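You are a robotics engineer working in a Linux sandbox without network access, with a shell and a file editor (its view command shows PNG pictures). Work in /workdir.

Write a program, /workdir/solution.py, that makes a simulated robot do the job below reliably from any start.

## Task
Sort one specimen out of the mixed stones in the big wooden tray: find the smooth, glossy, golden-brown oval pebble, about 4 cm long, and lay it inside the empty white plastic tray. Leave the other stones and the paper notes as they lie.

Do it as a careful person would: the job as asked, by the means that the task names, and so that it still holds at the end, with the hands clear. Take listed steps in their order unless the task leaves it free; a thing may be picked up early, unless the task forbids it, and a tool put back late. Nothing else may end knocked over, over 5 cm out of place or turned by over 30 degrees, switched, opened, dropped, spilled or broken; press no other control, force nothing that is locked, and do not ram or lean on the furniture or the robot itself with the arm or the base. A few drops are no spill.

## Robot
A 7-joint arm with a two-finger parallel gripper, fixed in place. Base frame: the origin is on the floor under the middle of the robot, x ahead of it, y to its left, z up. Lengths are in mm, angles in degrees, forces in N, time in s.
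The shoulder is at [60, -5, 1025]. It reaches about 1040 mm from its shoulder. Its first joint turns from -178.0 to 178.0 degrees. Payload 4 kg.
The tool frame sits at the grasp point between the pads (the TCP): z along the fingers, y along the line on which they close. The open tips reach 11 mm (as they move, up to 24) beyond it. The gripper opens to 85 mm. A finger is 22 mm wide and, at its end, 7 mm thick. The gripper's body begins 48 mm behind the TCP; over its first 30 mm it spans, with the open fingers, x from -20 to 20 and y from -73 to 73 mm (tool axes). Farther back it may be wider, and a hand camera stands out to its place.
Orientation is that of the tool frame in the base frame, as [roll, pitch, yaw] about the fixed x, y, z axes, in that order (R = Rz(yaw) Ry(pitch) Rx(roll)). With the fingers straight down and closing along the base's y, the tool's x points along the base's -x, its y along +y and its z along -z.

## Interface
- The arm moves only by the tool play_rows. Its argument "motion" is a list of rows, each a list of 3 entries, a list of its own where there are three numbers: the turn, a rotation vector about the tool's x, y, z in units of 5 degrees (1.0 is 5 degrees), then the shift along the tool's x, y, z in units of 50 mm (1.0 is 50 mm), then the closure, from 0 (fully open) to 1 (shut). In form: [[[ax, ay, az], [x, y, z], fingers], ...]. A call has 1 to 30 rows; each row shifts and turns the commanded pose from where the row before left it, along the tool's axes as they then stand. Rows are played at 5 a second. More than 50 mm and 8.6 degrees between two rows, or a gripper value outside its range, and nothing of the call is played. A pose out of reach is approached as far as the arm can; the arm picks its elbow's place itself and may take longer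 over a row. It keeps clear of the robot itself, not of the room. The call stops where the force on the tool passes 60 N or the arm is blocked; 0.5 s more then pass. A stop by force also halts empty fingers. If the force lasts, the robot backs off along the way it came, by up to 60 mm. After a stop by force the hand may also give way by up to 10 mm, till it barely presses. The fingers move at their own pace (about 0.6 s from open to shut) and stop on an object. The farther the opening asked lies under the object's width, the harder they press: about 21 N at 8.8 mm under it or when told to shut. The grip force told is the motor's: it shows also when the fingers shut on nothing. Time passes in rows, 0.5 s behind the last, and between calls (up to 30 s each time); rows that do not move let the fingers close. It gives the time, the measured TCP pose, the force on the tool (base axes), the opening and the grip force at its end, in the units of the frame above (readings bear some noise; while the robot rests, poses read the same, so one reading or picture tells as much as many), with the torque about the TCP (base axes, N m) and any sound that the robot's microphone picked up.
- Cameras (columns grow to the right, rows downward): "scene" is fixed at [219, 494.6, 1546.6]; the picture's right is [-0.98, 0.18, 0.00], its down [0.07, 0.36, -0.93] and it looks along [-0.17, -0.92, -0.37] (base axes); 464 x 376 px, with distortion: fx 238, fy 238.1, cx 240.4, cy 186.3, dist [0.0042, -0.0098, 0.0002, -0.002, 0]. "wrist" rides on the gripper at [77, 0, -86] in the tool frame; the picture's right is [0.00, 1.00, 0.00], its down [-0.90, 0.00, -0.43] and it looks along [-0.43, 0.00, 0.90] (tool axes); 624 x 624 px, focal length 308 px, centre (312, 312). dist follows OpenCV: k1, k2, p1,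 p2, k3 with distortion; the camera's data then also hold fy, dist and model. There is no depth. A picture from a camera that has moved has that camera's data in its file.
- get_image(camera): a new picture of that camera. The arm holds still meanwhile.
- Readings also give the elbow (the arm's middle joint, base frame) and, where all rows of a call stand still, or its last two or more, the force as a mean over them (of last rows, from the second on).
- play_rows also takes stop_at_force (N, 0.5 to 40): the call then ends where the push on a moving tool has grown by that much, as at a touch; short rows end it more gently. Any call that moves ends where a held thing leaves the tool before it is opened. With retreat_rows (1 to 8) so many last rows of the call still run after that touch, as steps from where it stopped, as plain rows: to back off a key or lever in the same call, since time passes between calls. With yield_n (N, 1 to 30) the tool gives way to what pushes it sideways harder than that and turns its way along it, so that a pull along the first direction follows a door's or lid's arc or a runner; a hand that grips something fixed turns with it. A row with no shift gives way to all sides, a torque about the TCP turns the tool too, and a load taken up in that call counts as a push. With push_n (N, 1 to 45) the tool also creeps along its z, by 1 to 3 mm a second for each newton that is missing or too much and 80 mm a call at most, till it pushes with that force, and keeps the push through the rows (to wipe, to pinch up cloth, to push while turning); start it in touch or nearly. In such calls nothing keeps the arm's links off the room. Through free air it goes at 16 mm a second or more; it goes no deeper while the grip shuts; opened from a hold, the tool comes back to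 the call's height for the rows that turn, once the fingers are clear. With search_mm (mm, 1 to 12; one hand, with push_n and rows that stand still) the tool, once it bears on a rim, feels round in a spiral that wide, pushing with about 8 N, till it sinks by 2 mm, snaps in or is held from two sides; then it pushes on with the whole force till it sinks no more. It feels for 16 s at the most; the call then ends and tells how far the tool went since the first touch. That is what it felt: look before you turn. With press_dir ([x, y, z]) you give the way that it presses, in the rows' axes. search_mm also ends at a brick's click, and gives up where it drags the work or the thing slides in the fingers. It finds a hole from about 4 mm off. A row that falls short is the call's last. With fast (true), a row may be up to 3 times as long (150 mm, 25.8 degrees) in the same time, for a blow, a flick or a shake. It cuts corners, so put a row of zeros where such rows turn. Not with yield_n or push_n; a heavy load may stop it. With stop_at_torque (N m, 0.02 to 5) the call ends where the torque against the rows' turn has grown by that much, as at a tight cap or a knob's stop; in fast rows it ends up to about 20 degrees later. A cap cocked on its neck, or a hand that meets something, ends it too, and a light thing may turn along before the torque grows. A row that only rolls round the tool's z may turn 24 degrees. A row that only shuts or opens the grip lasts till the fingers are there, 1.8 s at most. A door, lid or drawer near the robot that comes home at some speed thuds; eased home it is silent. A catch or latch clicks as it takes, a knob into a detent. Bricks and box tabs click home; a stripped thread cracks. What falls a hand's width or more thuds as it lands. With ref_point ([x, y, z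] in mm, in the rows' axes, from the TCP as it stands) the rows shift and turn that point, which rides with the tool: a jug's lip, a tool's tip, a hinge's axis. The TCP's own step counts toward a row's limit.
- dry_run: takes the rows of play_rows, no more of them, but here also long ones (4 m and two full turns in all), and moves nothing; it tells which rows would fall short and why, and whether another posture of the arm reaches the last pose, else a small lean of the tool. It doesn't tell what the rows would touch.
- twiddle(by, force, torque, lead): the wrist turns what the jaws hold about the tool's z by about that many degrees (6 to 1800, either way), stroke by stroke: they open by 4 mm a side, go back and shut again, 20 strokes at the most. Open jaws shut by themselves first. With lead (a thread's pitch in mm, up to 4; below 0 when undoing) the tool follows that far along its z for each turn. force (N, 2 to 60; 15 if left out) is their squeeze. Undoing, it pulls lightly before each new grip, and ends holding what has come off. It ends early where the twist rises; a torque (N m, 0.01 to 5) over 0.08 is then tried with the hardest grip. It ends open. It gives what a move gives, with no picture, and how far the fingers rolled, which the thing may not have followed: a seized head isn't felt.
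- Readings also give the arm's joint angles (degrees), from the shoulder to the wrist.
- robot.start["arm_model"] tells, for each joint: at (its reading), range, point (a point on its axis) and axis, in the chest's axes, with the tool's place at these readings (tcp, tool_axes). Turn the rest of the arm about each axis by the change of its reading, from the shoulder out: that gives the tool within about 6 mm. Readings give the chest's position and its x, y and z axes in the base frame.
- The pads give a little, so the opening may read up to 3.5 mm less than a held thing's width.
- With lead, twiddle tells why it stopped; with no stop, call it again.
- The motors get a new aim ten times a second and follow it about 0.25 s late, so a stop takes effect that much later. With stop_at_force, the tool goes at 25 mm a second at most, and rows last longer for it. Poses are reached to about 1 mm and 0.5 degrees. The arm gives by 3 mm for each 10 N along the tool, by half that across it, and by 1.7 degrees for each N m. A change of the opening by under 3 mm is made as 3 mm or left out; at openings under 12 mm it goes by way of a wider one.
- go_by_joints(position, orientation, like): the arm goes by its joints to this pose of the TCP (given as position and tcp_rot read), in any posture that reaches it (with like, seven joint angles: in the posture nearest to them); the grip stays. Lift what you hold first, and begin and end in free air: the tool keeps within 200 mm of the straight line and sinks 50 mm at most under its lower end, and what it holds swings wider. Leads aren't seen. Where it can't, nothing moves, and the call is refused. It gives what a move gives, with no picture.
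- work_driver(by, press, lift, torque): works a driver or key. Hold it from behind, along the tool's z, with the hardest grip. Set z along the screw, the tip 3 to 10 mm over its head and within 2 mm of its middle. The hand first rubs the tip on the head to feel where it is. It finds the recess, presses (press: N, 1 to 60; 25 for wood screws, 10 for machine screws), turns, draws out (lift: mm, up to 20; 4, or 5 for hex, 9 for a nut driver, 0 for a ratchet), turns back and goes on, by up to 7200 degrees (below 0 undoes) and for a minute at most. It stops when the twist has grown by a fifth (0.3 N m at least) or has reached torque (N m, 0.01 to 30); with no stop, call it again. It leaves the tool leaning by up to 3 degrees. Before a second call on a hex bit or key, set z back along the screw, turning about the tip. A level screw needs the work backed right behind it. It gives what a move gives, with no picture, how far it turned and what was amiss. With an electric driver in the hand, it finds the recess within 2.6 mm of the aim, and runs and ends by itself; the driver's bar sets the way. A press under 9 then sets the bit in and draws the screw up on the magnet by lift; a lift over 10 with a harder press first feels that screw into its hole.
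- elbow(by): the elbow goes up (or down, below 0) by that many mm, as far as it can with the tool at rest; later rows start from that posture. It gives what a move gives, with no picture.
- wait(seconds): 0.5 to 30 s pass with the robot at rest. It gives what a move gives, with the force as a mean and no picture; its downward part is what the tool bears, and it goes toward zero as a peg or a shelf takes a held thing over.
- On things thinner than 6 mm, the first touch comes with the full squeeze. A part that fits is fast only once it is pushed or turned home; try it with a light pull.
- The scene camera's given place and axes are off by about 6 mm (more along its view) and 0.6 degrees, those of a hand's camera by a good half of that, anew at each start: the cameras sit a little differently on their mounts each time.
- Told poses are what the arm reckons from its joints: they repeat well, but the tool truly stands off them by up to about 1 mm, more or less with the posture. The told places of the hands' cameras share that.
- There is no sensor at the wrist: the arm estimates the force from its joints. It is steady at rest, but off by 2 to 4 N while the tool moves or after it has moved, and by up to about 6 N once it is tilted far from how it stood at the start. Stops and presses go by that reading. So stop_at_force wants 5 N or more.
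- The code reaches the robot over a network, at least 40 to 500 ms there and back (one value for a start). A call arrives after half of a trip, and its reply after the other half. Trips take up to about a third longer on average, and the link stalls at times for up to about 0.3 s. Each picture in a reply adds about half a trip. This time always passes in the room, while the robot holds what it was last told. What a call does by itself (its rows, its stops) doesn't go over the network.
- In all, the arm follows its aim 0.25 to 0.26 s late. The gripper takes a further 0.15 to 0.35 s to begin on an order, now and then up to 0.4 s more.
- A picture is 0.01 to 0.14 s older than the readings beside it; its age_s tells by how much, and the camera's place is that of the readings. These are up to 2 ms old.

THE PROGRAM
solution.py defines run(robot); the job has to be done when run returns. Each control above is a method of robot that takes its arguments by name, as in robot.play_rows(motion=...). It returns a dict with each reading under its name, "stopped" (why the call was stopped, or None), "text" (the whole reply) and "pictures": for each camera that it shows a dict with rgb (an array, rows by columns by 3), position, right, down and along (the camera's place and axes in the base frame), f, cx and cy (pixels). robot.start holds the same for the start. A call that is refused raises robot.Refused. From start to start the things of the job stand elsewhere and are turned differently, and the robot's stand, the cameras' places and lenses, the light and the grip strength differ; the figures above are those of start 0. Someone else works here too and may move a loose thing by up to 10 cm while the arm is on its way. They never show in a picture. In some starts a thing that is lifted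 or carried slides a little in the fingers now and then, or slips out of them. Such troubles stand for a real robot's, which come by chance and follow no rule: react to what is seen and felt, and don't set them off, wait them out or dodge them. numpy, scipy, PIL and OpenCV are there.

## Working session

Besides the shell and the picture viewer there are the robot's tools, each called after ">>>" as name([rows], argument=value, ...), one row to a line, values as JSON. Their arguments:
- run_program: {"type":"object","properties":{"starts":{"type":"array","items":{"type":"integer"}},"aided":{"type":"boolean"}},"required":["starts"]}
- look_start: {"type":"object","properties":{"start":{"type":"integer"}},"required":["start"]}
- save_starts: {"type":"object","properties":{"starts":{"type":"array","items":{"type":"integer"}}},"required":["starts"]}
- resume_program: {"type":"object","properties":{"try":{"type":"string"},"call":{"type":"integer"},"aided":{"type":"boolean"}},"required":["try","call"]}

Start 0 reads:
t: 0.0
position: [416.4, -195.9, 1088.4]
tcp_rot: [-179.9, 0.0, 179.8]
wrist_force: [0.0, 0.0, 0.0]
torque: [0.0, 0.0, 0.0]
finger_gap: 85.1
gripper_force: 0.1
joint angles: [-1.8, 13.9, 35.8, 84.8, -8.1, 83.8, -142.6]
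elbow: [164.9, -10.1, 1432.2]
chest position: [0.1, -0.1, 1024.9]
chest axes: [[1.0, -0.0004, 0.0], [0.0004, 1.0, 0.0], [0.0, 0.0, 1.0]]
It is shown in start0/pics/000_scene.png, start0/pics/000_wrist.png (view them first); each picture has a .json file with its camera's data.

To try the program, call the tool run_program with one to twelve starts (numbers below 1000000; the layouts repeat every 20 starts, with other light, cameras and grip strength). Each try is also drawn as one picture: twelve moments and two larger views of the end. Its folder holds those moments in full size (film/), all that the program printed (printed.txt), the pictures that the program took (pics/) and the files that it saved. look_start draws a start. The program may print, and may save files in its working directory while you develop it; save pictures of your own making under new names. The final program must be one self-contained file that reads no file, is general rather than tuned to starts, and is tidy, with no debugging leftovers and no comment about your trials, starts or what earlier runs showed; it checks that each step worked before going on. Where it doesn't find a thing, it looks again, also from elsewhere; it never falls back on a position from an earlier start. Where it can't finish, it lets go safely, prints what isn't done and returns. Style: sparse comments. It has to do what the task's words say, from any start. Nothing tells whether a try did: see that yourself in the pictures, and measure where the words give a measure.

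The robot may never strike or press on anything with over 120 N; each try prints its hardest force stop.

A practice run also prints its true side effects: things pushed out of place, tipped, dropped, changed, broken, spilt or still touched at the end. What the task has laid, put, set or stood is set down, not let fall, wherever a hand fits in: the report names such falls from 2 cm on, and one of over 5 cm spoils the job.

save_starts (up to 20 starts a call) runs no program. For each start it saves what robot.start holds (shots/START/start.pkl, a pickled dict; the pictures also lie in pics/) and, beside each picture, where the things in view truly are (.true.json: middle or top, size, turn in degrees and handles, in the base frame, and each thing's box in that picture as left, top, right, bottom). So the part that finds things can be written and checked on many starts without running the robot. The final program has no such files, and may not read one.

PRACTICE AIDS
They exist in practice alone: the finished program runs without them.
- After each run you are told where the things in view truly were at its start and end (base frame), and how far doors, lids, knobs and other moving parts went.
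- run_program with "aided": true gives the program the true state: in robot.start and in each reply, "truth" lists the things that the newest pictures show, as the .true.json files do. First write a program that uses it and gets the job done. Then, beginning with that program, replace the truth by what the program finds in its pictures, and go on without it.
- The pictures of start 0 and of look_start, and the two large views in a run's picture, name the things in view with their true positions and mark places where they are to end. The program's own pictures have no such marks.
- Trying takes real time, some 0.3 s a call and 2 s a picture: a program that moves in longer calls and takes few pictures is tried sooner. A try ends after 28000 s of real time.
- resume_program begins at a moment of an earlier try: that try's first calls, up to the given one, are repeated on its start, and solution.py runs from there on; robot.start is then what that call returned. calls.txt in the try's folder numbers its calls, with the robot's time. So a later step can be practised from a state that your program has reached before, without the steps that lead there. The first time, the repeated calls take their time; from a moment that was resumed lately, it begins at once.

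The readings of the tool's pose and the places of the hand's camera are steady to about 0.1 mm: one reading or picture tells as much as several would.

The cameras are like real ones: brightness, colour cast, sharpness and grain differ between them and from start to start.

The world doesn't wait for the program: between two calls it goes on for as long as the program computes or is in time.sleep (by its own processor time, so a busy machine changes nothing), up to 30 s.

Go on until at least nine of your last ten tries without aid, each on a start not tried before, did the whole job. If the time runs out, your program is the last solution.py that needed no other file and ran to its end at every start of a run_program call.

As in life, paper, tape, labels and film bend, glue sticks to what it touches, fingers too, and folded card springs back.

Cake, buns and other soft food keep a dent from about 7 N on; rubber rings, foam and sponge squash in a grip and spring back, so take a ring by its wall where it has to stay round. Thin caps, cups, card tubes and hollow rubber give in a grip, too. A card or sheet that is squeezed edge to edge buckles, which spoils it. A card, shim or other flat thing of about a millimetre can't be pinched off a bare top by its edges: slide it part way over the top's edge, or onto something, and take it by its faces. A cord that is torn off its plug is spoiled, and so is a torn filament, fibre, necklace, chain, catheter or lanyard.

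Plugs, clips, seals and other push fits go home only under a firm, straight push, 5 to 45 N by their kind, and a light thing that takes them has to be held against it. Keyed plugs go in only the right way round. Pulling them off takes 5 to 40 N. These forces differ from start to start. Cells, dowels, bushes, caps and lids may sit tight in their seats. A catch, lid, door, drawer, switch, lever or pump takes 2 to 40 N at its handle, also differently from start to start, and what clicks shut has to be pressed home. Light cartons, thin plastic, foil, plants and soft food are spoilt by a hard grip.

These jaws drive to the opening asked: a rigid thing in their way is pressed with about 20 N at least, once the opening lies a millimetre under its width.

```bash
cd /workdir; ls -laR . | head -50; cat start0/pics/*.json
```

```text
.:
total 16
drwxr-xr-x  4 agent agent 4096 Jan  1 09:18 .
drwxr-xr-x 22 root  root  4096 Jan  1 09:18 ..
drwxr-xr-x  2 agent agent 4096 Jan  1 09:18 pics
drwxr-xr-x  3 agent agent 4096 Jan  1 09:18 start0

./pics:
total 8
drwxr-xr-x 2 agent agent 4096 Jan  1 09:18 .
drwxr-xr-x 4 agent agent 4096 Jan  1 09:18 ..

./start0:
total 12
drwxr-xr-x 3 agent agent 4096 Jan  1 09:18 .
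drwxr-xr-x 4 agent agent 4096 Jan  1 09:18 ..
drwxr-xr-x 2 agent agent 4096 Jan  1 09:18 pics

./start0/pics:
total 740
drwxr-xr-x 2 agent agent   4096 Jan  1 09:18 .
drwxr-xr-x 3 agent agent   4096 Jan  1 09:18 ..
-rw-r--r-- 1 agent agent    270 Jan  1  1970 000_scene.json
-rw-r--r-- 1 agent agent 226475 Jan  1  1970 000_scene.png
-rw-r--r-- 1 agent agent    194 Jan  1  1970 000_wrist.json
-rw-r--r-- 1 agent agent 509119 Jan  1  1970 000_wrist.png
{"position": [219.0, 494.6, 1546.6], "right": [-0.9836, 0.1805, 0.0], "down": [0.0661, 0.36, -0.9306], "along": [-0.168, -0.9153, -0.366], "f": 238.0, "cx": 240.4, "cy": 186.3, "fy": 238.1, "dist": [0.0042, -0.0098, 0.0002, -0.002, 0], "model": "radial", "age_s": 0.095}{"position": [340.1, -195.4, 1175.0], "right": [0.0029, 1.0, -0.0023], "down": [0.9023, -0.0017, 0.431], "along": [0.431, -0.0034, -0.9023], "f": 308.2, "cx": 312.0, "cy": 312.0, "age_s": 0.097}
```

View /workdir/start0/pics/000_scene.png

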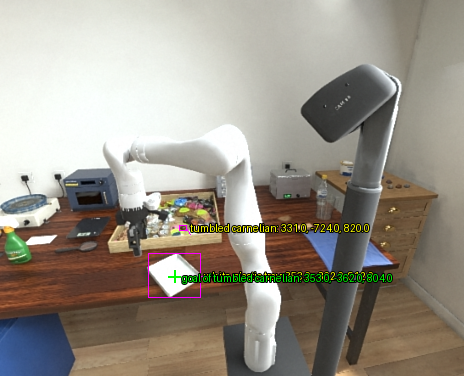

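View /workdir/start0/pics/000_wrist.png

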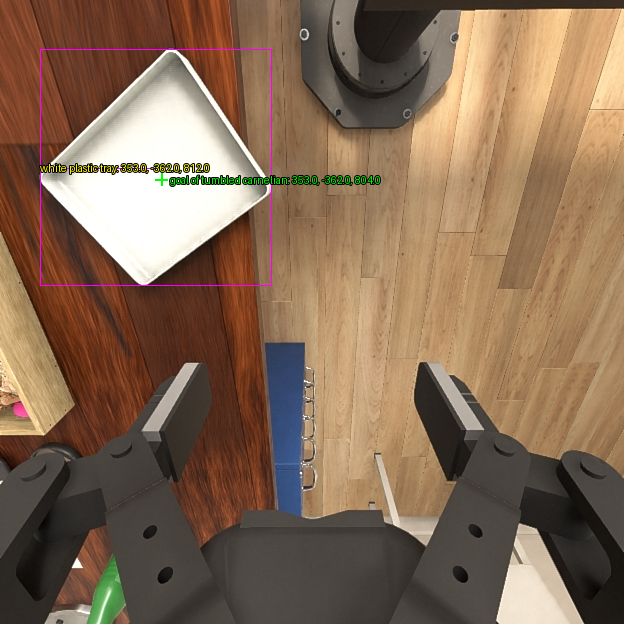

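>>> save_starts(starts=[0,1,2,3,4,5,6,7,8,9,10,11,12,13,14,15,16,17,18,19])

```text
shots/0: start.pkl, pics/000_scene.true.json, pics/000_wrist.true.json
shots/1: start.pkl, pics/000_scene.true.json, pics/000_wrist.true.json
shots/2: start.pkl, pics/000_scene.true.json, pics/000_wrist.true.json
shots/3: start.pkl, pics/000_scene.true.json, pics/000_wrist.true.json
shots/4: start.pkl, pics/000_scene.true.json, pics/000_wrist.true.json
shots/5: start.pkl, pics/000_scene.true.json, pics/000_wrist.true.json
shots/6: start.pkl, pics/000_scene.true.json, pics/000_wrist.true.json
shots/7: start.pkl, pics/000_scene.true.json, pics/000_wrist.true.json
shots/8: start.pkl, pics/000_scene.true.json, pics/000_wrist.true.json
shots/9: start.pkl, pics/000_scene.true.json, pics/000_wrist.true.json
shots/10: start.pkl, pics/000_scene.true.json, pics/000_wrist.true.json
shots/11: start.pkl, pics/000_scene.true.json, pics/000_wrist.true.json
shots/12: start.pkl, pics/000_scene.true.json, pics/000_wrist.true.json
shots/13: start.pkl, pics/000_scene.true.json, pics/000_wrist.true.json
shots/14: start.pkl, pics/000_scene.true.json, pics/000_wrist.true.json
shots/15: start.pkl, pics/000_scene.true.json, pics/000_wrist.true.json
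shots/16: start.pkl, pics/000_scene.true.json, pics/000_wrist.true.json
shots/17: start.pkl, pics/000_scene.true.json, pics/000_wrist.true.json
shots/18: start.pkl, pics/000_scene.true.json, pics/000_wrist.true.json
shots/19: start.pkl, pics/000_scene.true.json, pics/000_wrist.true.json
```

```bash
cd /workdir; ls shots/0 shots/0/pics; cat shots/0/pics/*.true.json; python3 -c "
import pickle,json
s=pickle.load(open('shots/0/start.pkl','rb'))
for k,v in s.items():
    if k!='pictures': print(k,v)
for k,v in s['pictures'].items(): print(k,{a:(b if a!='rgb' else b.shape) for a,b in v.items()})
for i in range(20):
    s=pickle.load(open(f'shots/{i}/start.pkl','rb'))
    print(i,s['position'],s['tcp_rot'],s['chest position'] if 'chest position' in s else '', s['pictures']['scene']['position'],s['pictures']['scene']['along'])
    print('   ',open(f'shots/{i}/pics/000_scene.true.json').read())
"; nproc; python3 -c "import cv2,scipy,numpy;print(cv2.__version__,scipy.__version__,numpy.__version__)"; pip list 2>/dev/null
```

```text
shots/0:
pics
start.pkl

shots/0/pics:
000_scene.json
000_scene.png
000_scene.true.json
000_wrist.json
000_wrist.png
000_wrist.true.json
{"time_s": 0.0, "things": [{"name": "tumbled carnelian", "centre": [331.0, -724.0, 820.0], "size": [38.0, 30.0, 23.0], "yaw": -180.0, "tilt": 0, "foot_top_z": [808.0, 831.0], "box": [179, 225, 186, 230]}, {"name": "wash tray", "top": [353.0, -362.0, 804.0], "size": [194.0, 144.0], "yaw": -57.0}, {"name": "white plastic tray", "centre": [353.0, -362.0, 812.0], "size": [200.0, 150.0, 25.0], "yaw": -57.0, "tilt": 0, "foot_top_z": [800.0, 825.0], "box": [148, 253, 200, 297]}]}{"time_s": 0.0, "things": [{"name": "tumbled carnelian", "centre": [331.0, -724.0, 820.0], "size": [38.0, 30.0, 23.0], "yaw": -180.0, "tilt": 0, "foot_top_z":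 [808.0, 831.0]}, {"name": "wash tray", "top": [353.0, -362.0, 804.0], "size": [194.0, 144.0], "yaw": -57.0}, {"name": "white plastic tray", "centre": [353.0, -362.0, 812.0], "size": [200.0, 150.0, 25.0], "yaw": -57.0, "tilt": 0, "foot_top_z": [800.0, 825.0], "box": [40, 49, 271, 285]}]}stopped None
text t: 0.0
position: [416.4, -195.9, 1088.4]
tcp_rot: [-179.9, 0.0, 179.8]
wrist_force: [0.0, 0.0, 0.0]
torque: [0.0, 0.0, 0.0]
finger_gap: 85.1
gripper_force: 0.1
joint angles: [-1.8, 13.9, 35.8, 84.8, -8.1, 83.8, -142.6]
elbow: [164.9, -10.1, 1432.2]
chest position: [0.1, -0.1, 1024.9]
chest axes: [[1.0, -0.0004, 0.0], [0.0004, 1.0, 0.0], [0.0, 0.0, 1.0]]
t 0.0
position [416.4, -195.9, 1088.4]
tcp_rot [-179.9, 0.0, 179.8]
wrist_force [0.0, 0.0, 0.0]
torque [0.0, 0.0, 0.0]
finger_gap 85.1
gripper_force 0.1
joint angles [-1.8, 13.9, 35.8, 84.8, -8.1, 83.8, -142.6]
elbow [164.9, -10.1, 1432.2]
chest position [0.1, -0.1, 1024.9]
chest axes [[1.0, -0.0004, 0.0], [0.0004, 1.0, 0.0], [0.0, 0.0, 1.0]]
arm_model {'at': [-1.78, 13.93, 35.78, 84.8, -8.1, 83.81, -142.55], 'range': [[-175.0, 175.0], [-126.0, 126.0], [-175.0, 175.0], [2.0, 145.0], [-175.0, 175.0], [-117.0, 117.0], [-175.0, 175.0]], 'point': [[60.0, 0.0, -128.4], [59.8, -5.4, 0.0], [110.3, -13.3, 204.2], [164.7, -9.8, 407.5], [332.6, -131.3, 384.4], [416.1, -195.5, 373.1], [416.3, -195.6, 205.6]], 'axis': [[0.0, 0.0, 1.0], [0.0311, 0.9995, 0.0], [-0.2407, 0.0075, -0.9706], [0.5925, 0.7932, -0.1408], [-0.7874, 0.6071, 0.1066], [0.6105, 0.792, -0.0008], [-0.0005, 0.0014, 1.0]], 'slides': [False, False, False, False, False, False, False], 'tcp': [416.4, -195.8, 63.6], 'tool_axes': [[-1.0, 0.0031, -0.0005], [0.0031, 1.0, -0.0014], [0.0005, -0.0014, -1.0]]}
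scene {'position': array([ 219. ,  494.6, 1546.6]), 'right': array([-0.9836,  0.1805,  0.    ]), 'down': array([ 0.0661,  0.36  , -0.9306]), 'along': array([-0.168 , -0.9153, -0.366 ]), 'f': 238.0, 'cx': 240.4, 'cy': 186.3, 'fy': 238.1, 'dist': array([ 0.0042, -0.0098,  0.0002, -0.002 ,  0.    ]), 'model': 'radial', 'age_s': 0.095, 'rgb': (376, 464, 3)}
wrist {'position': array([ 340.1, -195.4, 1175. ]), 'right': array([ 0.0029,  1.    , -0.0023]), 'down': array([ 0.9023, -0.0017,  0.431 ]), 'along': array([ 0.431 , -0.0034, -0.9023]), 'f': 308.2, 'cx': 312.0, 'cy': 312.0, 'age_s': 0.097, 'rgb': (624, 624, 3)}
0 [416.4, -195.9, 1088.4] [-179.9, 0.0, 179.8] [0.1, -0.1, 1024.9] [ 219.   494.6 1546.6] [-0.168  -0.9153 -0.366 ]
    {"time_s": 0.0, "things": [{"name": "tumbled carnelian", "centre": [331.0, -724.0, 820.0], "size": [38.0, 30.0, 23.0], "yaw": -180.0, "tilt": 0, "foot_top_z": [808.0, 831.0], "box": [179, 225, 186, 230]}, {"name": "wash tray", "top": [353.0, -362.0, 804.0], "size": [194.0, 144.0], "yaw": -57.0}, {"name": "white plastic tray", "centre": [353.0, -362.0, 812.0], "size": [200.0, 150.0, 25.0], "yaw": -57.0, "tilt": 0, "foot_top_z": [800.0, 825.0], "box": [148, 253, 200, 297]}]}
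1 [-111.9, -359.2, 1098.4] [180.0, 0.0, 180.0] [0.1, -0.1, 1024.8] [ 398.8 -647.5 1543.6] [-0.2024  0.4379 -0.8759]
    {"time_s": 0.0, "things": [{"name": "tumbled carnelian", "centre": [281.0, -724.0, 820.0], "size": [38.0, 30.0, 23.0], "yaw": -180.0, "tilt": 0, "foot_top_z": [808.0, 831.0], "box": [193, 299, 204, 312]}, {"name": "wash tray", "top": [301.0, -347.0, 804.0], "size": [194.0, 144.0], "yaw": -165.0}, {"name": "porcelain streak plate", "centre": [-70.0, -640.0, 803.0], "size": [65.0, 50.0, 6.0], "yaw": 180.0, "tilt": 0, "foot_top_z": [800.0, 806.0], "box": [120, 227, 142, 246]}, {"name": "steel pin magnet", "centre": [-190.0, -640.0, 813.0], "size": [22.0, 22.0, 26.0], "yaw": 180.0, "tilt": 0, "foot_top_z": [800.0, 826.0], "box": [102, 219, 111, 226]}, {"name": "big amethyst cluster", "centre": [127.0, -612.0, 829.0], "size": [89.0, 60.0, 42.0], "yaw": -180.0, "tilt": 0, "foot_top_z": [808.0, 850.0], "box": [164, 241, 188, 261]}]}
2 [144.9, -436.6, 1078.7] [180.0, 0.0, 179.9] [0.2, -0.1, 1024.8] [ 397.6  495.8 1385.5] [-0.4186 -0.7201 -0.5534]
    {"time_s": 0.0, "things": [{"name": "tumbled carnelian", "centre": [281.0, -774.0, 820.0], "size": [38.0, 30.0, 23.0], "yaw": -180.0, "tilt": 0, "foot_top_z": [808.0, 831.0]}, {"name": "wash tray", "top": [158.0, -445.0, 804.0], "size": [194.0, 144.0], "yaw": 37.0}, {"name": "white plastic tray", "centre": [158.0, -445.0, 812.0], "size": [200.0, 150.0, 25.0], "yaw": 37.0, "tilt": 0, "foot_top_z": [800.0, 825.0], "box": [169, 167, 213, 193]}, {"name": "big amethyst cluster", "centre": [127.0, -662.0, 829.0], "size": [89.0, 60.0, 42.0], "yaw": -180.0, "tilt": 0, "foot_top_z": [808.0, 850.0]}, {"name": "bismuth crystal", "centre": [206.0, -672.0, 816.0], "size": [23.0, 30.0, 15.0], "yaw": 180.0, "tilt": 0, "foot_top_z":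 [808.0, 824.0]}, {"name": "green bismuth note", "centre": [220.0, -674.0, 808.0], "corners": [[210.0, -703.0, 808.0], [254.0, -678.0, 809.0], [217.0, -633.0, 809.0], [186.0, -678.0, 808.0]], "top_z": 809.0, "own_corners": [[243.0, -651.0, 809.0], [201.0, -646.0, 808.0], [193.0, -698.0, 808.0], [247.0, -696.0, 808.0]], "lies_open": 1.0}, {"name": "pale amethyst", "centre": [109.0, -709.0, 829.0], "size": [53.0, 41.0, 41.0], "yaw": 180.0, "tilt": 0, "foot_top_z": [808.0, 849.0], "box": [181, 153, 190, 157]}, {"name": "long dark amethyst", "centre": [159.0, -705.0, 824.0], "size": [85.0, 68.0, 32.0], "yaw": 180.0, "tilt": 0, "foot_top_z": [808.0, 840.0]}, {"name": "peach stilbite on basalt", "centre": [282.0, -669.0, 820.0], "size": [34.0, 67.0, 24.0], "yaw": 180.0, "tilt": 0, "foot_top_z": [808.0, 832.0]}, {"name": "green stilbite note", "centre": [284.0, -662.0, 808.0], "corners": [[283.0, -704.0, 808.0], [319.0, -661.0, 808.0], [298.0, -634.0, 808.0], [250.0, -654.0, 808.0]], "top_z": 808.0, "own_corners": [[314.0, -641.0, 808.0], [256.0, -639.0, 808.0], [266.0, -691.0, 808.0], [305.0, -688.0, 808.0]], "lies_open": 1.0}, {"name": "alabaster slab", "centre": [220.0, -709.0, 814.0], "size": [51.0, 27.0, 12.0], "yaw": 180.0, "tilt": 1, "foot_top_z": [808.0, 820.0]}, {"name": "green magnesite note", "centre": [231.0, -723.0, 808.0], "corners": [[236.0, -758.0, 808.0], [261.0, -732.0, 808.0], [233.0, -687.0, 809.0], [188.0, -728.0, 808.0]], "top_z": 809.0, "own_corners": [[252.0, -694.0, 809.0], [206.0, -700.0, 808.0], [198.0, -740.0, 808.0], [257.0, -750.0, 808.0]], "lies_open": 1.0}, {"name": "red agate geode", "centre": [355.0, -665.0, 819.0], "size": [51.0, 53.0, 21.0], "yaw": 180.0, "tilt": 0, "foot_top_z": [808.0, 829.0]}, {"name": "white magnesite slab", "centre": [224.0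, -733.0, 815.0], "size": [59.0, 29.0, 13.0], "yaw": 180.0, "tilt": 0, "foot_top_z": [808.0, 821.0]}, {"name": "grey and purple jasper", "centre": [121.0, -769.0, 822.0], "size": [78.0, 61.0, 27.0], "yaw": 180.0, "tilt": 0, "foot_top_z": [808.0, 836.0], "box": [174, 151, 186, 156]}, {"name": "blue agate slice", "centre": [315.0, -715.0, 811.0], "size": [49.0, 64.0, 5.0], "yaw": 180.0, "tilt": 0, "foot_top_z": [808.0, 813.0]}]}
3 [289.5, -357.4, 1095.4] [180.0, 0.0, 179.9] [0.1, -0.0, 1024.8] [  49.6 -648.1 1543.2] [-0.0683  0.3261 -0.9429]
    {"time_s": 0.0, "things": [{"name": "tumbled carnelian", "centre": [231.0, -724.0, 820.0], "size": [38.0, 30.0, 23.0], "yaw": -180.0, "tilt": 0, "foot_top_z": [808.0, 831.0], "box": [284, 286, 295, 297]}, {"name": "wash tray", "top": [100.0, -395.0, 804.0], "size": [194.0, 144.0], "yaw": 113.0}, {"name": "white plastic tray", "centre": [100.0, -395.0, 812.0], "size": [200.0, 150.0, 25.0], "yaw": 113.0, "tilt": 0, "foot_top_z": [800.0, 825.0], "box": [243, 167, 292, 221]}, {"name": "red agate geode", "centre": [305.0, -615.0, 819.0], "size": [51.0, 53.0, 21.0], "yaw": 180.0, "tilt": 0, "foot_top_z": [808.0, 829.0], "box": [306, 255, 321, 270]}, {"name": "peach stilbite on basalt", "centre": [232.0, -619.0, 820.0], "size": [34.0, 67.0, 24.0], "yaw": 180.0, "tilt": 0, "foot_top_z": [808.0, 832.0], "box": [288, 250, 299, 269]}, {"name": "narrow geode half", "centre": [332.0, -626.0, 817.0], "size": [31.0, 35.0, 18.0], "yaw": 180.0, "tilt": 0, "foot_top_z": [808.0, 826.0], "box": [317, 263, 327, 273]}, {"name": "green stilbite note", "centre": [234.0, -612.0, 808.0], "corners": [[233.0, -654.0, 808.0], [269.0, -611.0, 808.0], [248.0, -584.0, 808.0], [200.0, -604.0, 808.0]], "top_z": 808.0, "own_corners": [[264.0, -591.0, 808.0], [206.0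, -589.0, 808.0], [216.0, -641.0, 808.0], [255.0, -638.0, 808.0]], "lies_open": 1.0, "box": [284, 248, 304, 269]}, {"name": "dark blue dyed geode half", "centre": [399.0, -612.0, 817.0], "size": [38.0, 33.0, 17.0], "yaw": 180.0, "tilt": 0, "foot_top_z": [808.0, 826.0], "box": [336, 262, 348, 273]}, {"name": "green bismuth note", "centre": [170.0, -624.0, 808.0], "corners": [[160.0, -653.0, 808.0], [204.0, -628.0, 809.0], [167.0, -583.0, 809.0], [136.0, -628.0, 808.0]], "top_z": 809.0, "own_corners": [[193.0, -601.0, 809.0], [151.0, -596.0, 808.0], [143.0, -648.0, 808.0], [197.0, -646.0, 808.0]], "lies_open": 1.0, "box": [266, 245, 285, 264]}, {"name": "pink geodes note", "centre": [403.0, -626.0, 808.0], "corners": [[410.0, -661.0, 808.0], [432.0, -613.0, 808.0], [405.0, -590.0, 808.0], [360.0, -625.0, 808.0]], "top_z": 808.0, "own_corners": [[426.0, -596.0, 808.0], [377.0, -604.0, 808.0], [376.0, -647.0, 808.0], [426.0, -655.0, 808.0]], "lies_open": 1.0, "box": [328, 261, 350, 283]}, {"name": "bismuth crystal", "centre": [156.0, -622.0, 816.0], "size": [23.0, 30.0, 15.0], "yaw": 180.0, "tilt": 0, "foot_top_z": [808.0, 824.0], "box": [268, 250, 275, 260]}, {"name": "teal dyed geode half", "centre": [422.0, -637.0, 817.0], "size": [45.0, 33.0, 18.0], "yaw": 180.0, "tilt": 0, "foot_top_z": [808.0, 826.0], "box": [342, 272, 355, 281]}, {"name": "small grey geode half", "centre": [369.0, -654.0, 816.0], "size": [34.0, 30.0, 15.0], "yaw": 180.0, "tilt": 1, "foot_top_z": [808.0, 823.0], "box": [327, 274, 337, 283]}, {"name": "wide pink geode half", "centre": [331.0, -672.0, 822.0], "size": [54.0, 54.0, 27.0], "yaw": 180.0, "tilt": 0, "foot_top_z": [808.0, 835.0], "box": [313, 274, 330, 291]}, {"name": "blue agate slice", "centre": [265.0, -665.0, 811.0], "size": [49.0, 64.0, 5.0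], "yaw": 180.0, "tilt": 0, "foot_top_z": [808.0, 813.0], "box": [293, 266, 308, 284]}, {"name": "round desert rose", "centre": [510.0, -605.0, 827.0], "size": [67.0, 44.0, 39.0], "yaw": -180.0, "tilt": 0, "foot_top_z": [808.0, 847.0], "box": [364, 264, 383, 280]}]}
4 [387.0, -248.8, 1129.4] [-180.0, 0.1, -180.0] [-0.2, 0.1, 1024.9] [ 218.5  646.2 1544.5] [-0.2585 -0.651  -0.7137]
    {"time_s": 0.0, "things": [{"name": "wash tray", "top": [277.0, -357.0, 804.0], "size": [194.0, 144.0], "yaw": 166.0}, {"name": "white plastic tray", "centre": [277.0, -357.0, 812.0], "size": [200.0, 150.0, 25.0], "yaw": 166.0, "tilt": 0, "foot_top_z": [800.0, 825.0], "box": [139, 152, 181, 175]}]}
5 [216.3, -365.9, 1073.0] [-180.0, 0.0, -180.0] [0.0, -0.0, 1024.9] [  51.6  495.1 1386.1] [ 0.2754 -0.8462 -0.4561]
    {"time_s": 0.0, "things": [{"name": "tumbled carnelian", "centre": [231.0, -723.0, 820.0], "size": [38.0, 30.0, 23.0], "yaw": -180.0, "tilt": 0, "foot_top_z": [808.0, 831.0]}, {"name": "wash tray", "top": [365.0, -386.0, 804.0], "size": [194.0, 144.0], "yaw": -25.0}, {"name": "white plastic tray", "centre": [365.0, -386.0, 812.0], "size": [200.0, 150.0, 25.0], "yaw": -25.0, "tilt": 0, "foot_top_z": [800.0, 825.0], "box": [215, 191, 258, 216]}, {"name": "peach stilbite on basalt", "centre": [232.0, -618.0, 820.0], "size": [34.0, 67.0, 24.0], "yaw": -180.0, "tilt": 0, "foot_top_z": [808.0, 832.0]}, {"name": "green stilbite note", "centre": [234.0, -612.0, 808.0], "corners": [[233.0, -654.0, 808.0], [269.0, -611.0, 808.0], [248.0, -584.0, 808.0], [200.0, -604.0, 808.0]], "top_z": 808.0, "own_corners": [[264.0, -590.0, 808.0], [206.0, -589.0, 808.0], [217.0, -641.0, 808.0], [255.0, -638.0, 808.0]], "lies_open": 1.0}, {"name": "red agate geode", "centre": [305.0, -615.0, 819.0], "size":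 [51.0, 53.0, 21.0], "yaw": 180.0, "tilt": 0, "foot_top_z": [808.0, 829.0]}, {"name": "bismuth crystal", "centre": [156.0, -622.0, 816.0], "size": [23.0, 30.0, 15.0], "yaw": 180.0, "tilt": 0, "foot_top_z": [808.0, 824.0]}, {"name": "green bismuth note", "centre": [170.0, -624.0, 808.0], "corners": [[160.0, -653.0, 808.0], [205.0, -628.0, 809.0], [167.0, -583.0, 809.0], [136.0, -628.0, 808.0]], "top_z": 809.0, "own_corners": [[193.0, -601.0, 809.0], [151.0, -596.0, 808.0], [143.0, -648.0, 808.0], [198.0, -646.0, 808.0]], "lies_open": 1.0}, {"name": "big amethyst cluster", "centre": [77.0, -612.0, 829.0], "size": [89.0, 60.0, 42.0], "yaw": -180.0, "tilt": 0, "foot_top_z": [808.0, 850.0]}, {"name": "narrow geode half", "centre": [332.0, -626.0, 817.0], "size": [31.0, 35.0, 18.0], "yaw": 180.0, "tilt": 0, "foot_top_z": [808.0, 826.0]}, {"name": "alabaster slab", "centre": [170.0, -659.0, 814.0], "size": [51.0, 27.0, 12.0], "yaw": 180.0, "tilt": 1, "foot_top_z": [808.0, 820.0]}, {"name": "dark blue dyed geode half", "centre": [399.0, -611.0, 817.0], "size": [38.0, 33.0, 17.0], "yaw": 180.0, "tilt": 0, "foot_top_z": [808.0, 826.0]}, {"name": "long dark amethyst", "centre": [109.0, -655.0, 824.0], "size": [85.0, 68.0, 32.0], "yaw": -180.0, "tilt": 0, "foot_top_z": [808.0, 840.0]}, {"name": "blue agate slice", "centre": [265.0, -664.0, 811.0], "size": [49.0, 64.0, 5.0], "yaw": -180.0, "tilt": 0, "foot_top_z": [808.0, 813.0]}, {"name": "green magnesite note", "centre": [181.0, -673.0, 808.0], "corners": [[187.0, -708.0, 808.0], [211.0, -682.0, 808.0], [183.0, -637.0, 809.0], [138.0, -678.0, 808.0]], "top_z": 809.0, "own_corners": [[203.0, -643.0, 809.0], [156.0, -650.0, 808.0], [148.0, -690.0, 808.0], [207.0, -699.0, 808.0]], "lies_open": 1.0}, {"name": "wide pink geode half", "centre":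 [331.0, -672.0, 822.0], "size": [54.0, 54.0, 27.0], "yaw": 180.0, "tilt": 0, "foot_top_z": [808.0, 835.0], "box": [250, 177, 259, 182]}]}
6 [-106.8, -435.4, 1069.0] [180.0, 0.0, 180.0] [-0.1, -0.1, 1024.9] [ 399.1 -498.8 1543.1] [-0.1406  0.1975 -0.9702]
    {"time_s": 0.0, "things": [{"name": "tumbled carnelian", "centre": [281.0, -774.0, 820.0], "size": [38.0, 30.0, 23.0], "yaw": -180.0, "tilt": 0, "foot_top_z": [808.0, 831.0], "box": [161, 276, 171, 286]}, {"name": "wash tray", "top": [208.0, -472.0, 804.0], "size": [194.0, 144.0], "yaw": -85.0}, {"name": "porcelain streak plate", "centre": [-70.0, -690.0, 803.0], "size": [65.0, 50.0, 6.0], "yaw": 180.0, "tilt": 0, "foot_top_z": [800.0, 806.0], "box": [100, 193, 123, 213]}, {"name": "steel pin magnet", "centre": [-190.0, -690.0, 813.0], "size": [22.0, 22.0, 26.0], "yaw": 180.0, "tilt": 0, "foot_top_z": [800.0, 826.0], "box": [84, 181, 93, 187]}, {"name": "big amethyst cluster", "centre": [127.0, -662.0, 829.0], "size": [89.0, 60.0, 42.0], "yaw": -180.0, "tilt": 0, "foot_top_z": [808.0, 850.0], "box": [140, 216, 164, 237]}, {"name": "white plastic tray", "centre": [208.0, -472.0, 812.0], "size": [200.0, 150.0, 25.0], "yaw": -85.0, "tilt": 0, "foot_top_z": [800.0, 825.0], "box": [172, 167, 234, 231]}, {"name": "pale amethyst", "centre": [109.0, -709.0, 829.0], "size": [53.0, 41.0, 41.0], "yaw": 180.0, "tilt": 0, "foot_top_z": [808.0, 849.0], "box": [131, 226, 147, 241]}]}
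< truncated lines 52-61 >
...open": 1.0, "box": [169, 245, 194, 272]}, {"name": "white magnesite slab", "centre": [175.0, -683.0, 815.0], "size": [59.0, 29.0, 13.0], "yaw": 180.0, "tilt": 0, "foot_top_z": [808.0, 821.0], "box": [170, 247, 184, 270]}, {"name": "red banded jasper", "centre": [73.0, -773.0, 823.0], "size": [66.0, 60.0, 30.0], "yaw": 180.0, "tilt": 0, "foot_top_z": [808.0, 838.0], "box": [127, 224, 150, 243]}, {"name": "long pink dolomite", "centre": [144.0, -718.0, 816.0], "size": [47.0, 28.0, 17.0], "yaw": 180.0, "tilt": 0, "foot_top_z": [808.0, 825.0], "box": [157, 243, 167, 261]}, {"name": "small pink dolomite", "centre": [128.0, -739.0, 817.0], "size": [34.0, 28.0, 18.0], "yaw": 180.0, "tilt": 0, "foot_top_z": [808.0, 826.0], "box": [150, 242, 159, 255]}]}
12 [-206.2, -314.9, 1039.9] [-179.9, 0.0, 180.0] [0.1, 0.1, 1024.7] [  51.1 -499.9 1543. ] [ 0.1809  0.0158 -0.9834]
    {"time_s": 0.0, "things": [{"name": "tumbled carnelian", "centre": [231.0, -774.0, 820.0], "size": [38.0, 30.0, 23.0], "yaw": -180.0, "tilt": 0, "foot_top_z": [808.0, 831.0], "box": [308, 178, 316, 186]}, {"name": "wash tray", "top": [1.0, -450.0, 804.0], "size": [194.0, 144.0], "yaw": -90.0}, {"name": "white plastic tray", "centre": [1.0, -450.0, 812.0], "size": [200.0, 150.0, 25.0], "yaw": -90.0, "tilt": 0, "foot_top_z": [800.0, 825.0], "box": [199, 210, 254, 255]}, {"name": "steel pin magnet", "centre": [-240.0, -690.0, 813.0], "size": [22.0, 22.0, 26.0], "yaw": 180.0, "tilt": 0, "foot_top_z": [800.0, 826.0], "box": [281, 301, 288, 309]}]}
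13 [267.8, -339.4, 1061.2] [180.0, 0.0, -180.0] [-0.2, 0.2, 1024.8] [  51.7 -647.4 1543.7] [ 0.3009  0.4319 -0.8502]
    {"time_s": 0.0, "things": [{"name": "tumbled carnelian", "centre": [281.0, -773.0, 820.0], "size": [38.0, 30.0, 23.0], "yaw": -180.0, "tilt": 0, "foot_top_z": [808.0, 831.0], "box": [328, 311, 342, 325]}, {"name": "wash tray", "top": [430.0, -447.0, 804.0], "size": [194.0, 144.0], "yaw": -80.0}, {"name": "white plastic tray", "centre": [430.0, -447.0, 812.0], "size": [200.0, 150.0, 25.0], "yaw": -80.0, "tilt": 0, "foot_top_z": [800.0, 825.0], "box": [262, 176, 331, 238]}, {"name": "peach stilbite on basalt", "centre": [282.0, -668.0, 820.0], "size": [34.0, 67.0, 24.0], "yaw": -180.0, "tilt": 0, "foot_top_z": [808.0, 832.0], "box": [301, 272, 317, 297]}, {"name": "green stilbite note", "centre": [284.0, -662.0, 808.0], "corners": [[283.0, -704.0, 808.0], [319.0, -661.0, 808.0], [298.0, -634.0, 808.0], [250.0, -654.0, 808.0]], "top_z": 808.0, "own_corners": [[314.0, -640.0, 808.0], [256.0, -639.0, 808.0], [267.0, -691.0, 808.0], [305.0, -688.0, 808.0]], "lies_open": 1.0, "box": [294, 270, 318, 295]}, {"name": "red agate geode", "centre": [355.0, -665.0, 819.0], "size": [51.0, 53.0, 21.0], "yaw": 180.0, "tilt": 0, "foot_top_z": [808.0, 829.0], "box": [317, 260, 332, 279]}, {"name": "bismuth crystal", "centre": [206.0, -672.0, 816.0], "size": [23.0, 30.0, 15.0], "yaw": 180.0, "tilt": 0, "foot_top_z": [808.0, 824.0], "box": [284, 297, 295, 307]}, {"name": "green bismuth note", "centre": [220.0, -674.0, 808.0], "corners": [[210.0, -703.0, 808.0], [255.0, -678.0, 809.0], [217.0, -633.0, 809.0], [186.0, -678.0, 808.0]], "top_z": 809.0, "own_corners": [[243.0, -651.0, 809.0], [201.0, -646.0, 808.0], [193.0, -698.0, 808.0], [248.0, -696.0, 808.0]], "lies_open":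 1.0, "box": [282, 287, 305, 313]}, {"name": "big amethyst cluster", "centre": [127.0, -662.0, 829.0], "size": [89.0, 60.0, 42.0], "yaw": -180.0, "tilt": 0, "foot_top_z": [808.0, 850.0], "box": [249, 301, 281, 335]}, {"name": "narrow geode half", "centre": [382.0, -676.0, 817.0], "size": [31.0, 35.0, 18.0], "yaw": 180.0, "tilt": 0, "foot_top_z": [808.0, 826.0], "box": [330, 260, 340, 273]}, {"name": "dark blue dyed geode half", "centre": [449.0, -661.0, 817.0], "size": [38.0, 33.0, 17.0], "yaw": 180.0, "tilt": 0, "foot_top_z": [808.0, 826.0], "box": [339, 245, 351, 255]}, {"name": "alabaster slab", "centre": [220.0, -709.0, 814.0], "size": [51.0, 27.0, 12.0], "yaw": 180.0, "tilt": 1, "foot_top_z": [808.0, 820.0], "box": [294, 304, 309, 320]}]}
14 [335.2, -314.7, 1056.9] [180.0, 0.0, 180.0] [0.2, 0.1, 1024.8] [  54.1  496.5 1386.3] [ 0.6901 -0.591  -0.4176]
    {"time_s": 0.0, "things": [{"name": "tumbled carnelian", "centre": [331.0, -774.0, 820.0], "size": [38.0, 30.0, 23.0], "yaw": -180.0, "tilt": 0, "foot_top_z": [808.0, 831.0], "box": [370, 199, 377, 204]}, {"name": "wash tray", "top": [411.0, -443.0, 804.0], "size": [194.0, 144.0], "yaw": 155.0}, {"name": "white plastic tray", "centre": [411.0, -443.0, 812.0], "size": [200.0, 150.0, 25.0], "yaw": 155.0, "tilt": 0, "foot_top_z": [800.0, 825.0], "box": [309, 204, 359, 232]}, {"name": "narrow geode half", "centre": [432.0, -676.0, 817.0], "size": [31.0, 35.0, 18.0], "yaw": 180.0, "tilt": 0, "foot_top_z": [808.0, 826.0]}, {"name": "dark blue dyed geode half", "centre": [499.0, -662.0, 817.0], "size": [38.0, 33.0, 17.0], "yaw": 180.0, "tilt": 0, "foot_top_z": [808.0, 826.0]}]}
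15 [-124.1, -354.6, 1105.9] [180.0, 0.0, -180.0] [0.0, -0.0, 1025.0] [ 395.9 -650.3 1384.6] [-0.7123 -0.0408 -0.7007]
    {"time_s": 0.0, "things": [{"name": "tumbled carnelian", "centre": [231.0, -774.0, 820.0], "size": [38.0, 30.0, 23.0], "yaw": -180.0, "tilt": 0, "foot_top_z": [808.0, 831.0], "box": [184, 295, 197, 312]}, {"name": "wash tray", "top": [146.0, -496.0, 804.0], "size": [194.0, 144.0], "yaw": -14.0}, {"name": "white plastic tray", "centre": [146.0, -496.0, 812.0], "size": [200.0, 150.0, 25.0], "yaw": -14.0, "tilt": 0, "foot_top_z": [800.0, 825.0], "box": [267, 236, 334, 327]}]}
16 [496.7, -220.7, 1051.0] [-180.0, 0.0, 179.9] [-0.1, -0.1, 1024.8] [ 219.7  494.8 1386.1] [-0.0614 -0.893  -0.4459]
    {"time_s": 0.0, "things": [{"name": "tumbled carnelian", "centre": [331.0, -674.0, 820.0], "size": [38.0, 30.0, 23.0], "yaw": -180.0, "tilt": 0, "foot_top_z": [808.0, 831.0], "box": [204, 184, 210, 189]}, {"name": "wash tray", "top": [172.0, -391.0, 804.0], "size": [194.0, 144.0], "yaw": 76.0}, {"name": "round desert rose", "centre": [610.0, -555.0, 827.0], "size": [67.0, 44.0, 39.0], "yaw": -180.0, "tilt": 0, "foot_top_z": [808.0, 847.0]}, {"name": "gypsum fan", "centre": [594.0, -584.0, 823.0], "size": [48.0, 40.0, 30.0], "yaw": 180.0, "tilt": 0, "foot_top_z": [808.0, 838.0]}, {"name": "white plastic tray", "centre": [172.0, -391.0, 812.0], "size": [200.0, 150.0, 25.0], "yaw": 76.0, "tilt": 0, "foot_top_z": [800.0, 825.0], "box": [217, 199, 257, 229]}, {"name": "curled pink heart note", "centre": [656.0, -565.0, 816.0], "corners": [[644.0, -590.0, 808.0], [665.0, -606.0, 808.0], [663.0, -538.0, 817.0], [636.0, -544.0, 808.0]], "top_z": 842.0, "own_corners": [[661.0, -544.0, 836.0], [636.0, -544.0, 808.0], [644.0, -590.0, 808.0], [662.0, -590.0, 828.0]], "lies_open":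 0.62}]}
17 [-14.0, -456.6, 1073.0] [179.9, 0.0, 179.9] [0.1, 0.0, 1024.8] [ 401.7  495.7 1385.2] [ 0.2992 -0.7316 -0.6125]
    {"time_s": 0.0, "things": [{"name": "wash tray", "top": [472.0, -436.0, 804.0], "size": [194.0, 144.0], "yaw": -88.0}, {"name": "porcelain streak plate", "centre": [-20.0, -690.0, 803.0], "size": [65.0, 50.0, 6.0], "yaw": 180.0, "tilt": 0, "foot_top_z": [800.0, 806.0], "box": [381, 162, 396, 169]}, {"name": "big amethyst cluster", "centre": [177.0, -662.0, 829.0], "size": [89.0, 60.0, 42.0], "yaw": -180.0, "tilt": 0, "foot_top_z": [808.0, 850.0]}, {"name": "steel pin magnet", "centre": [-140.0, -690.0, 813.0], "size": [22.0, 22.0, 26.0], "yaw": 180.0, "tilt": 0, "foot_top_z": [800.0, 826.0]}, {"name": "pale amethyst", "centre": [159.0, -709.0, 829.0], "size": [53.0, 41.0, 41.0], "yaw": 180.0, "tilt": 0, "foot_top_z": [808.0, 849.0], "box": [350, 149, 361, 155]}, {"name": "long dark amethyst", "centre": [209.0, -705.0, 824.0], "size": [85.0, 68.0, 32.0], "yaw": 180.0, "tilt": 0, "foot_top_z": [808.0, 840.0], "box": [341, 149, 351, 153]}, {"name": "grey and purple jasper", "centre": [171.0, -769.0, 822.0], "size": [78.0, 61.0, 27.0], "yaw": 180.0, "tilt": 0, "foot_top_z": [808.0, 836.0], "box": [345, 146, 359, 151]}]}
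18 [138.9, -437.8, 1064.9] [-179.9, 0.0, -179.9] [0.0, 0.0, 1024.7] [ 397.  -649.9 1383.7] [-0.5122  0.0274 -0.8584]
    {"time_s": 0.0, "things": [{"name": "tumbled carnelian", "centre": [231.0, -674.0, 820.0], "size": [38.0, 30.0, 23.0], "yaw": -180.0, "tilt": 0, "foot_top_z": [808.0, 831.0], "box": [220, 235, 232, 250]}, {"name": "wash tray", "top": [57.0, -399.0, 804.0], "size": [194.0, 144.0], "yaw": -166.0}, {"name": "white plastic tray", "centre": [57.0, -399.0, 812.0], "size": [200.0, 150.0, 25.0], "yaw": -166.0, "tilt": 0, "foot_top_z": [800.0, 825.0], "box": [281, 150, 357, 218]}, {"name": "big amethyst cluster", "centre": [77.0, -562.0, 829.0], "size": [89.0, 60.0, 42.0], "yaw": -180.0, "tilt": 0, "foot_top_z": [808.0, 850.0], "box": [253, 173, 275, 200]}, {"name": "small bismuth bar", "centre": [149.0, -553.0, 812.0], "size": [20.0, 11.0, 7.0], "yaw": 180.0, "tilt": 0, "foot_top_z": [808.0, 815.0]}, {"name": "bismuth crystal", "centre": [156.0, -572.0, 816.0], "size": [23.0, 30.0, 15.0], "yaw": 180.0, "tilt": 0, "foot_top_z": [808.0, 824.0], "box": [258, 210, 268, 218]}, {"name": "green bismuth note", "centre": [170.0, -574.0, 808.0], "corners": [[160.0, -603.0, 808.0], [204.0, -578.0, 809.0], [167.0, -533.0, 809.0], [136.0, -578.0, 808.0]], "top_z": 809.0, "own_corners": [[193.0, -551.0, 809.0], [151.0, -546.0, 808.0], [143.0, -598.0, 808.0], [197.0, -596.0, 808.0]], "lies_open": 1.0, "box": [252, 209, 277, 232]}, {"name": "peach stilbite on basalt", "centre": [232.0, -569.0, 820.0], "size": [34.0, 67.0, 24.0], "yaw": 180.0, "tilt": 0, "foot_top_z": [808.0, 832.0], "box": [254, 234, 281, 247]}, {"name": "long dark amethyst", "centre": [109.0, -605.0, 824.0], "size": [85.0, 68.0, 32.0], "yaw": 180.0, "tilt": 0, "foot_top_z": [808.0, 840.0], "box": [237, 185,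 262, 211]}, {"name": "green stilbite note", "centre": [234.0, -562.0, 808.0], "corners": [[233.0, -604.0, 808.0], [269.0, -561.0, 808.0], [248.0, -534.0, 808.0], [200.0, -554.0, 808.0]], "top_z": 808.0, "own_corners": [[264.0, -541.0, 808.0], [206.0, -539.0, 808.0], [216.0, -591.0, 808.0], [255.0, -588.0, 808.0]], "lies_open": 1.0, "box": [253, 230, 281, 257]}, {"name": "pale amethyst", "centre": [59.0, -609.0, 829.0], "size": [53.0, 41.0, 41.0], "yaw": 180.0, "tilt": 0, "foot_top_z": [808.0, 849.0], "box": [240, 173, 254, 189]}, {"name": "alabaster slab", "centre": [170.0, -609.0, 814.0], "size": [51.0, 27.0, 12.0], "yaw": 180.0, "tilt": 1, "foot_top_z": [808.0, 820.0], "box": [245, 210, 254, 228]}, {"name": "pink amethyst note", "centre": [78.0, -601.0, 808.0], "corners": [[77.0, -633.0, 808.0], [104.0, -614.0, 808.0], [87.0, -569.0, 808.0], [40.0, -598.0, 808.0]], "top_z": 808.0, "own_corners": [[101.0, -576.0, 808.0], [52.0, -583.0, 808.0], [57.0, -622.0, 808.0], [99.0, -627.0, 808.0]], "lies_open": 1.0, "box": [242, 183, 258, 198]}, {"name": "green magnesite note", "centre": [181.0, -623.0, 808.0], "corners": [[186.0, -658.0, 808.0], [211.0, -632.0, 808.0], [183.0, -587.0, 809.0], [138.0, -628.0, 808.0]], "top_z": 809.0, "own_corners": [[202.0, -594.0, 809.0], [156.0, -600.0, 808.0], [148.0, -640.0, 808.0], [207.0, -650.0, 808.0]], "lies_open": 1.0, "box": [232, 209, 258, 235]}, {"name": "white magnesite slab", "centre": [174.0, -633.0, 815.0], "size": [59.0, 29.0, 13.0], "yaw": 180.0, "tilt": 0, "foot_top_z": [808.0, 821.0], "box": [235, 211, 246, 232]}, {"name": "red agate geode", "centre": [305.0, -565.0, 819.0], "size": [51.0, 53.0, 21.0], "yaw": 180.0, "tilt": 0, "foot_top_z": [808.0, 829.0], "box": [261, 260, 283, 282]}]}
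19 [64.3, -371.0, 1119.0] [-180.0, 0.0, -180.0] [0.1, 0.0, 1025.0] [ 218.4 -647.7 1383.6] [-0.2828  0.379  -0.8811]
    {"time_s": 0.0, "things": [{"name": "tumbled carnelian", "centre": [281.0, -724.0, 820.0], "size": [38.0, 30.0, 23.0], "yaw": -180.0, "tilt": 0, "foot_top_z": [808.0, 831.0], "box": [234, 316, 248, 332]}, {"name": "wash tray", "top": [60.0, -350.0, 804.0], "size": [194.0, 144.0], "yaw": 166.0}, {"name": "white plastic tray", "centre": [60.0, -350.0, 812.0], "size": [200.0, 150.0, 25.0], "yaw": 166.0, "tilt": 0, "foot_top_z": [800.0, 825.0], "box": [221, 149, 287, 209]}, {"name": "big amethyst cluster", "centre": [127.0, -612.0, 829.0], "size": [89.0, 60.0, 42.0], "yaw": -180.0, "tilt": 0, "foot_top_z": [808.0, 850.0], "box": [206, 235, 235, 262]}, {"name": "pale amethyst", "centre": [109.0, -659.0, 829.0], "size": [53.0, 41.0, 41.0], "yaw": 180.0, "tilt": 0, "foot_top_z": [808.0, 849.0], "box": [196, 249, 215, 266]}, {"name": "bismuth crystal", "centre": [206.0, -622.0, 816.0], "size": [23.0, 30.0, 15.0], "yaw": 180.0, "tilt": 0, "foot_top_z": [808.0, 824.0], "box": [237, 263, 245, 275]}, {"name": "long dark amethyst", "centre": [159.0, -655.0, 824.0], "size": [85.0, 68.0, 32.0], "yaw": 180.0, "tilt": 0, "foot_top_z": [808.0, 840.0], "box": [204, 261, 238, 277]}, {"name": "green bismuth note", "centre": [220.0, -624.0, 808.0], "corners": [[210.0, -653.0, 808.0], [254.0, -628.0, 809.0], [217.0, -583.0, 809.0], [186.0, -628.0, 808.0]], "top_z": 809.0, "own_corners": [[243.0, -601.0, 809.0], [201.0, -596.0, 808.0], [193.0, -648.0, 808.0], [247.0, -646.0, 808.0]], "lies_open": 1.0, "box": [232, 260, 256, 286]}, {"name": "small dark amethyst", "centre": [100.0, -683.0, 818.0], "size": [36.0, 22.0, 21.0], "yaw": 180.0, "tilt": 0, "foot_top_z": [808.0, 829.0],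 "box": [194, 258, 204, 268]}, {"name": "porcelain streak plate", "centre": [-70.0, -640.0, 803.0], "size": [65.0, 50.0, 6.0], "yaw": 180.0, "tilt": 0, "foot_top_z": [800.0, 806.0], "box": [157, 208, 182, 231]}, {"name": "peach stilbite on basalt", "centre": [282.0, -619.0, 820.0], "size": [34.0, 67.0, 24.0], "yaw": 180.0, "tilt": 0, "foot_top_z": [808.0, 832.0], "box": [254, 277, 275, 297]}, {"name": "alabaster slab", "centre": [220.0, -659.0, 814.0], "size": [51.0, 27.0, 12.0], "yaw": 180.0, "tilt": 1, "foot_top_z": [808.0, 820.0], "box": [228, 276, 245, 292]}]}
2
4.12.0 1.16.1 2.3.5
```

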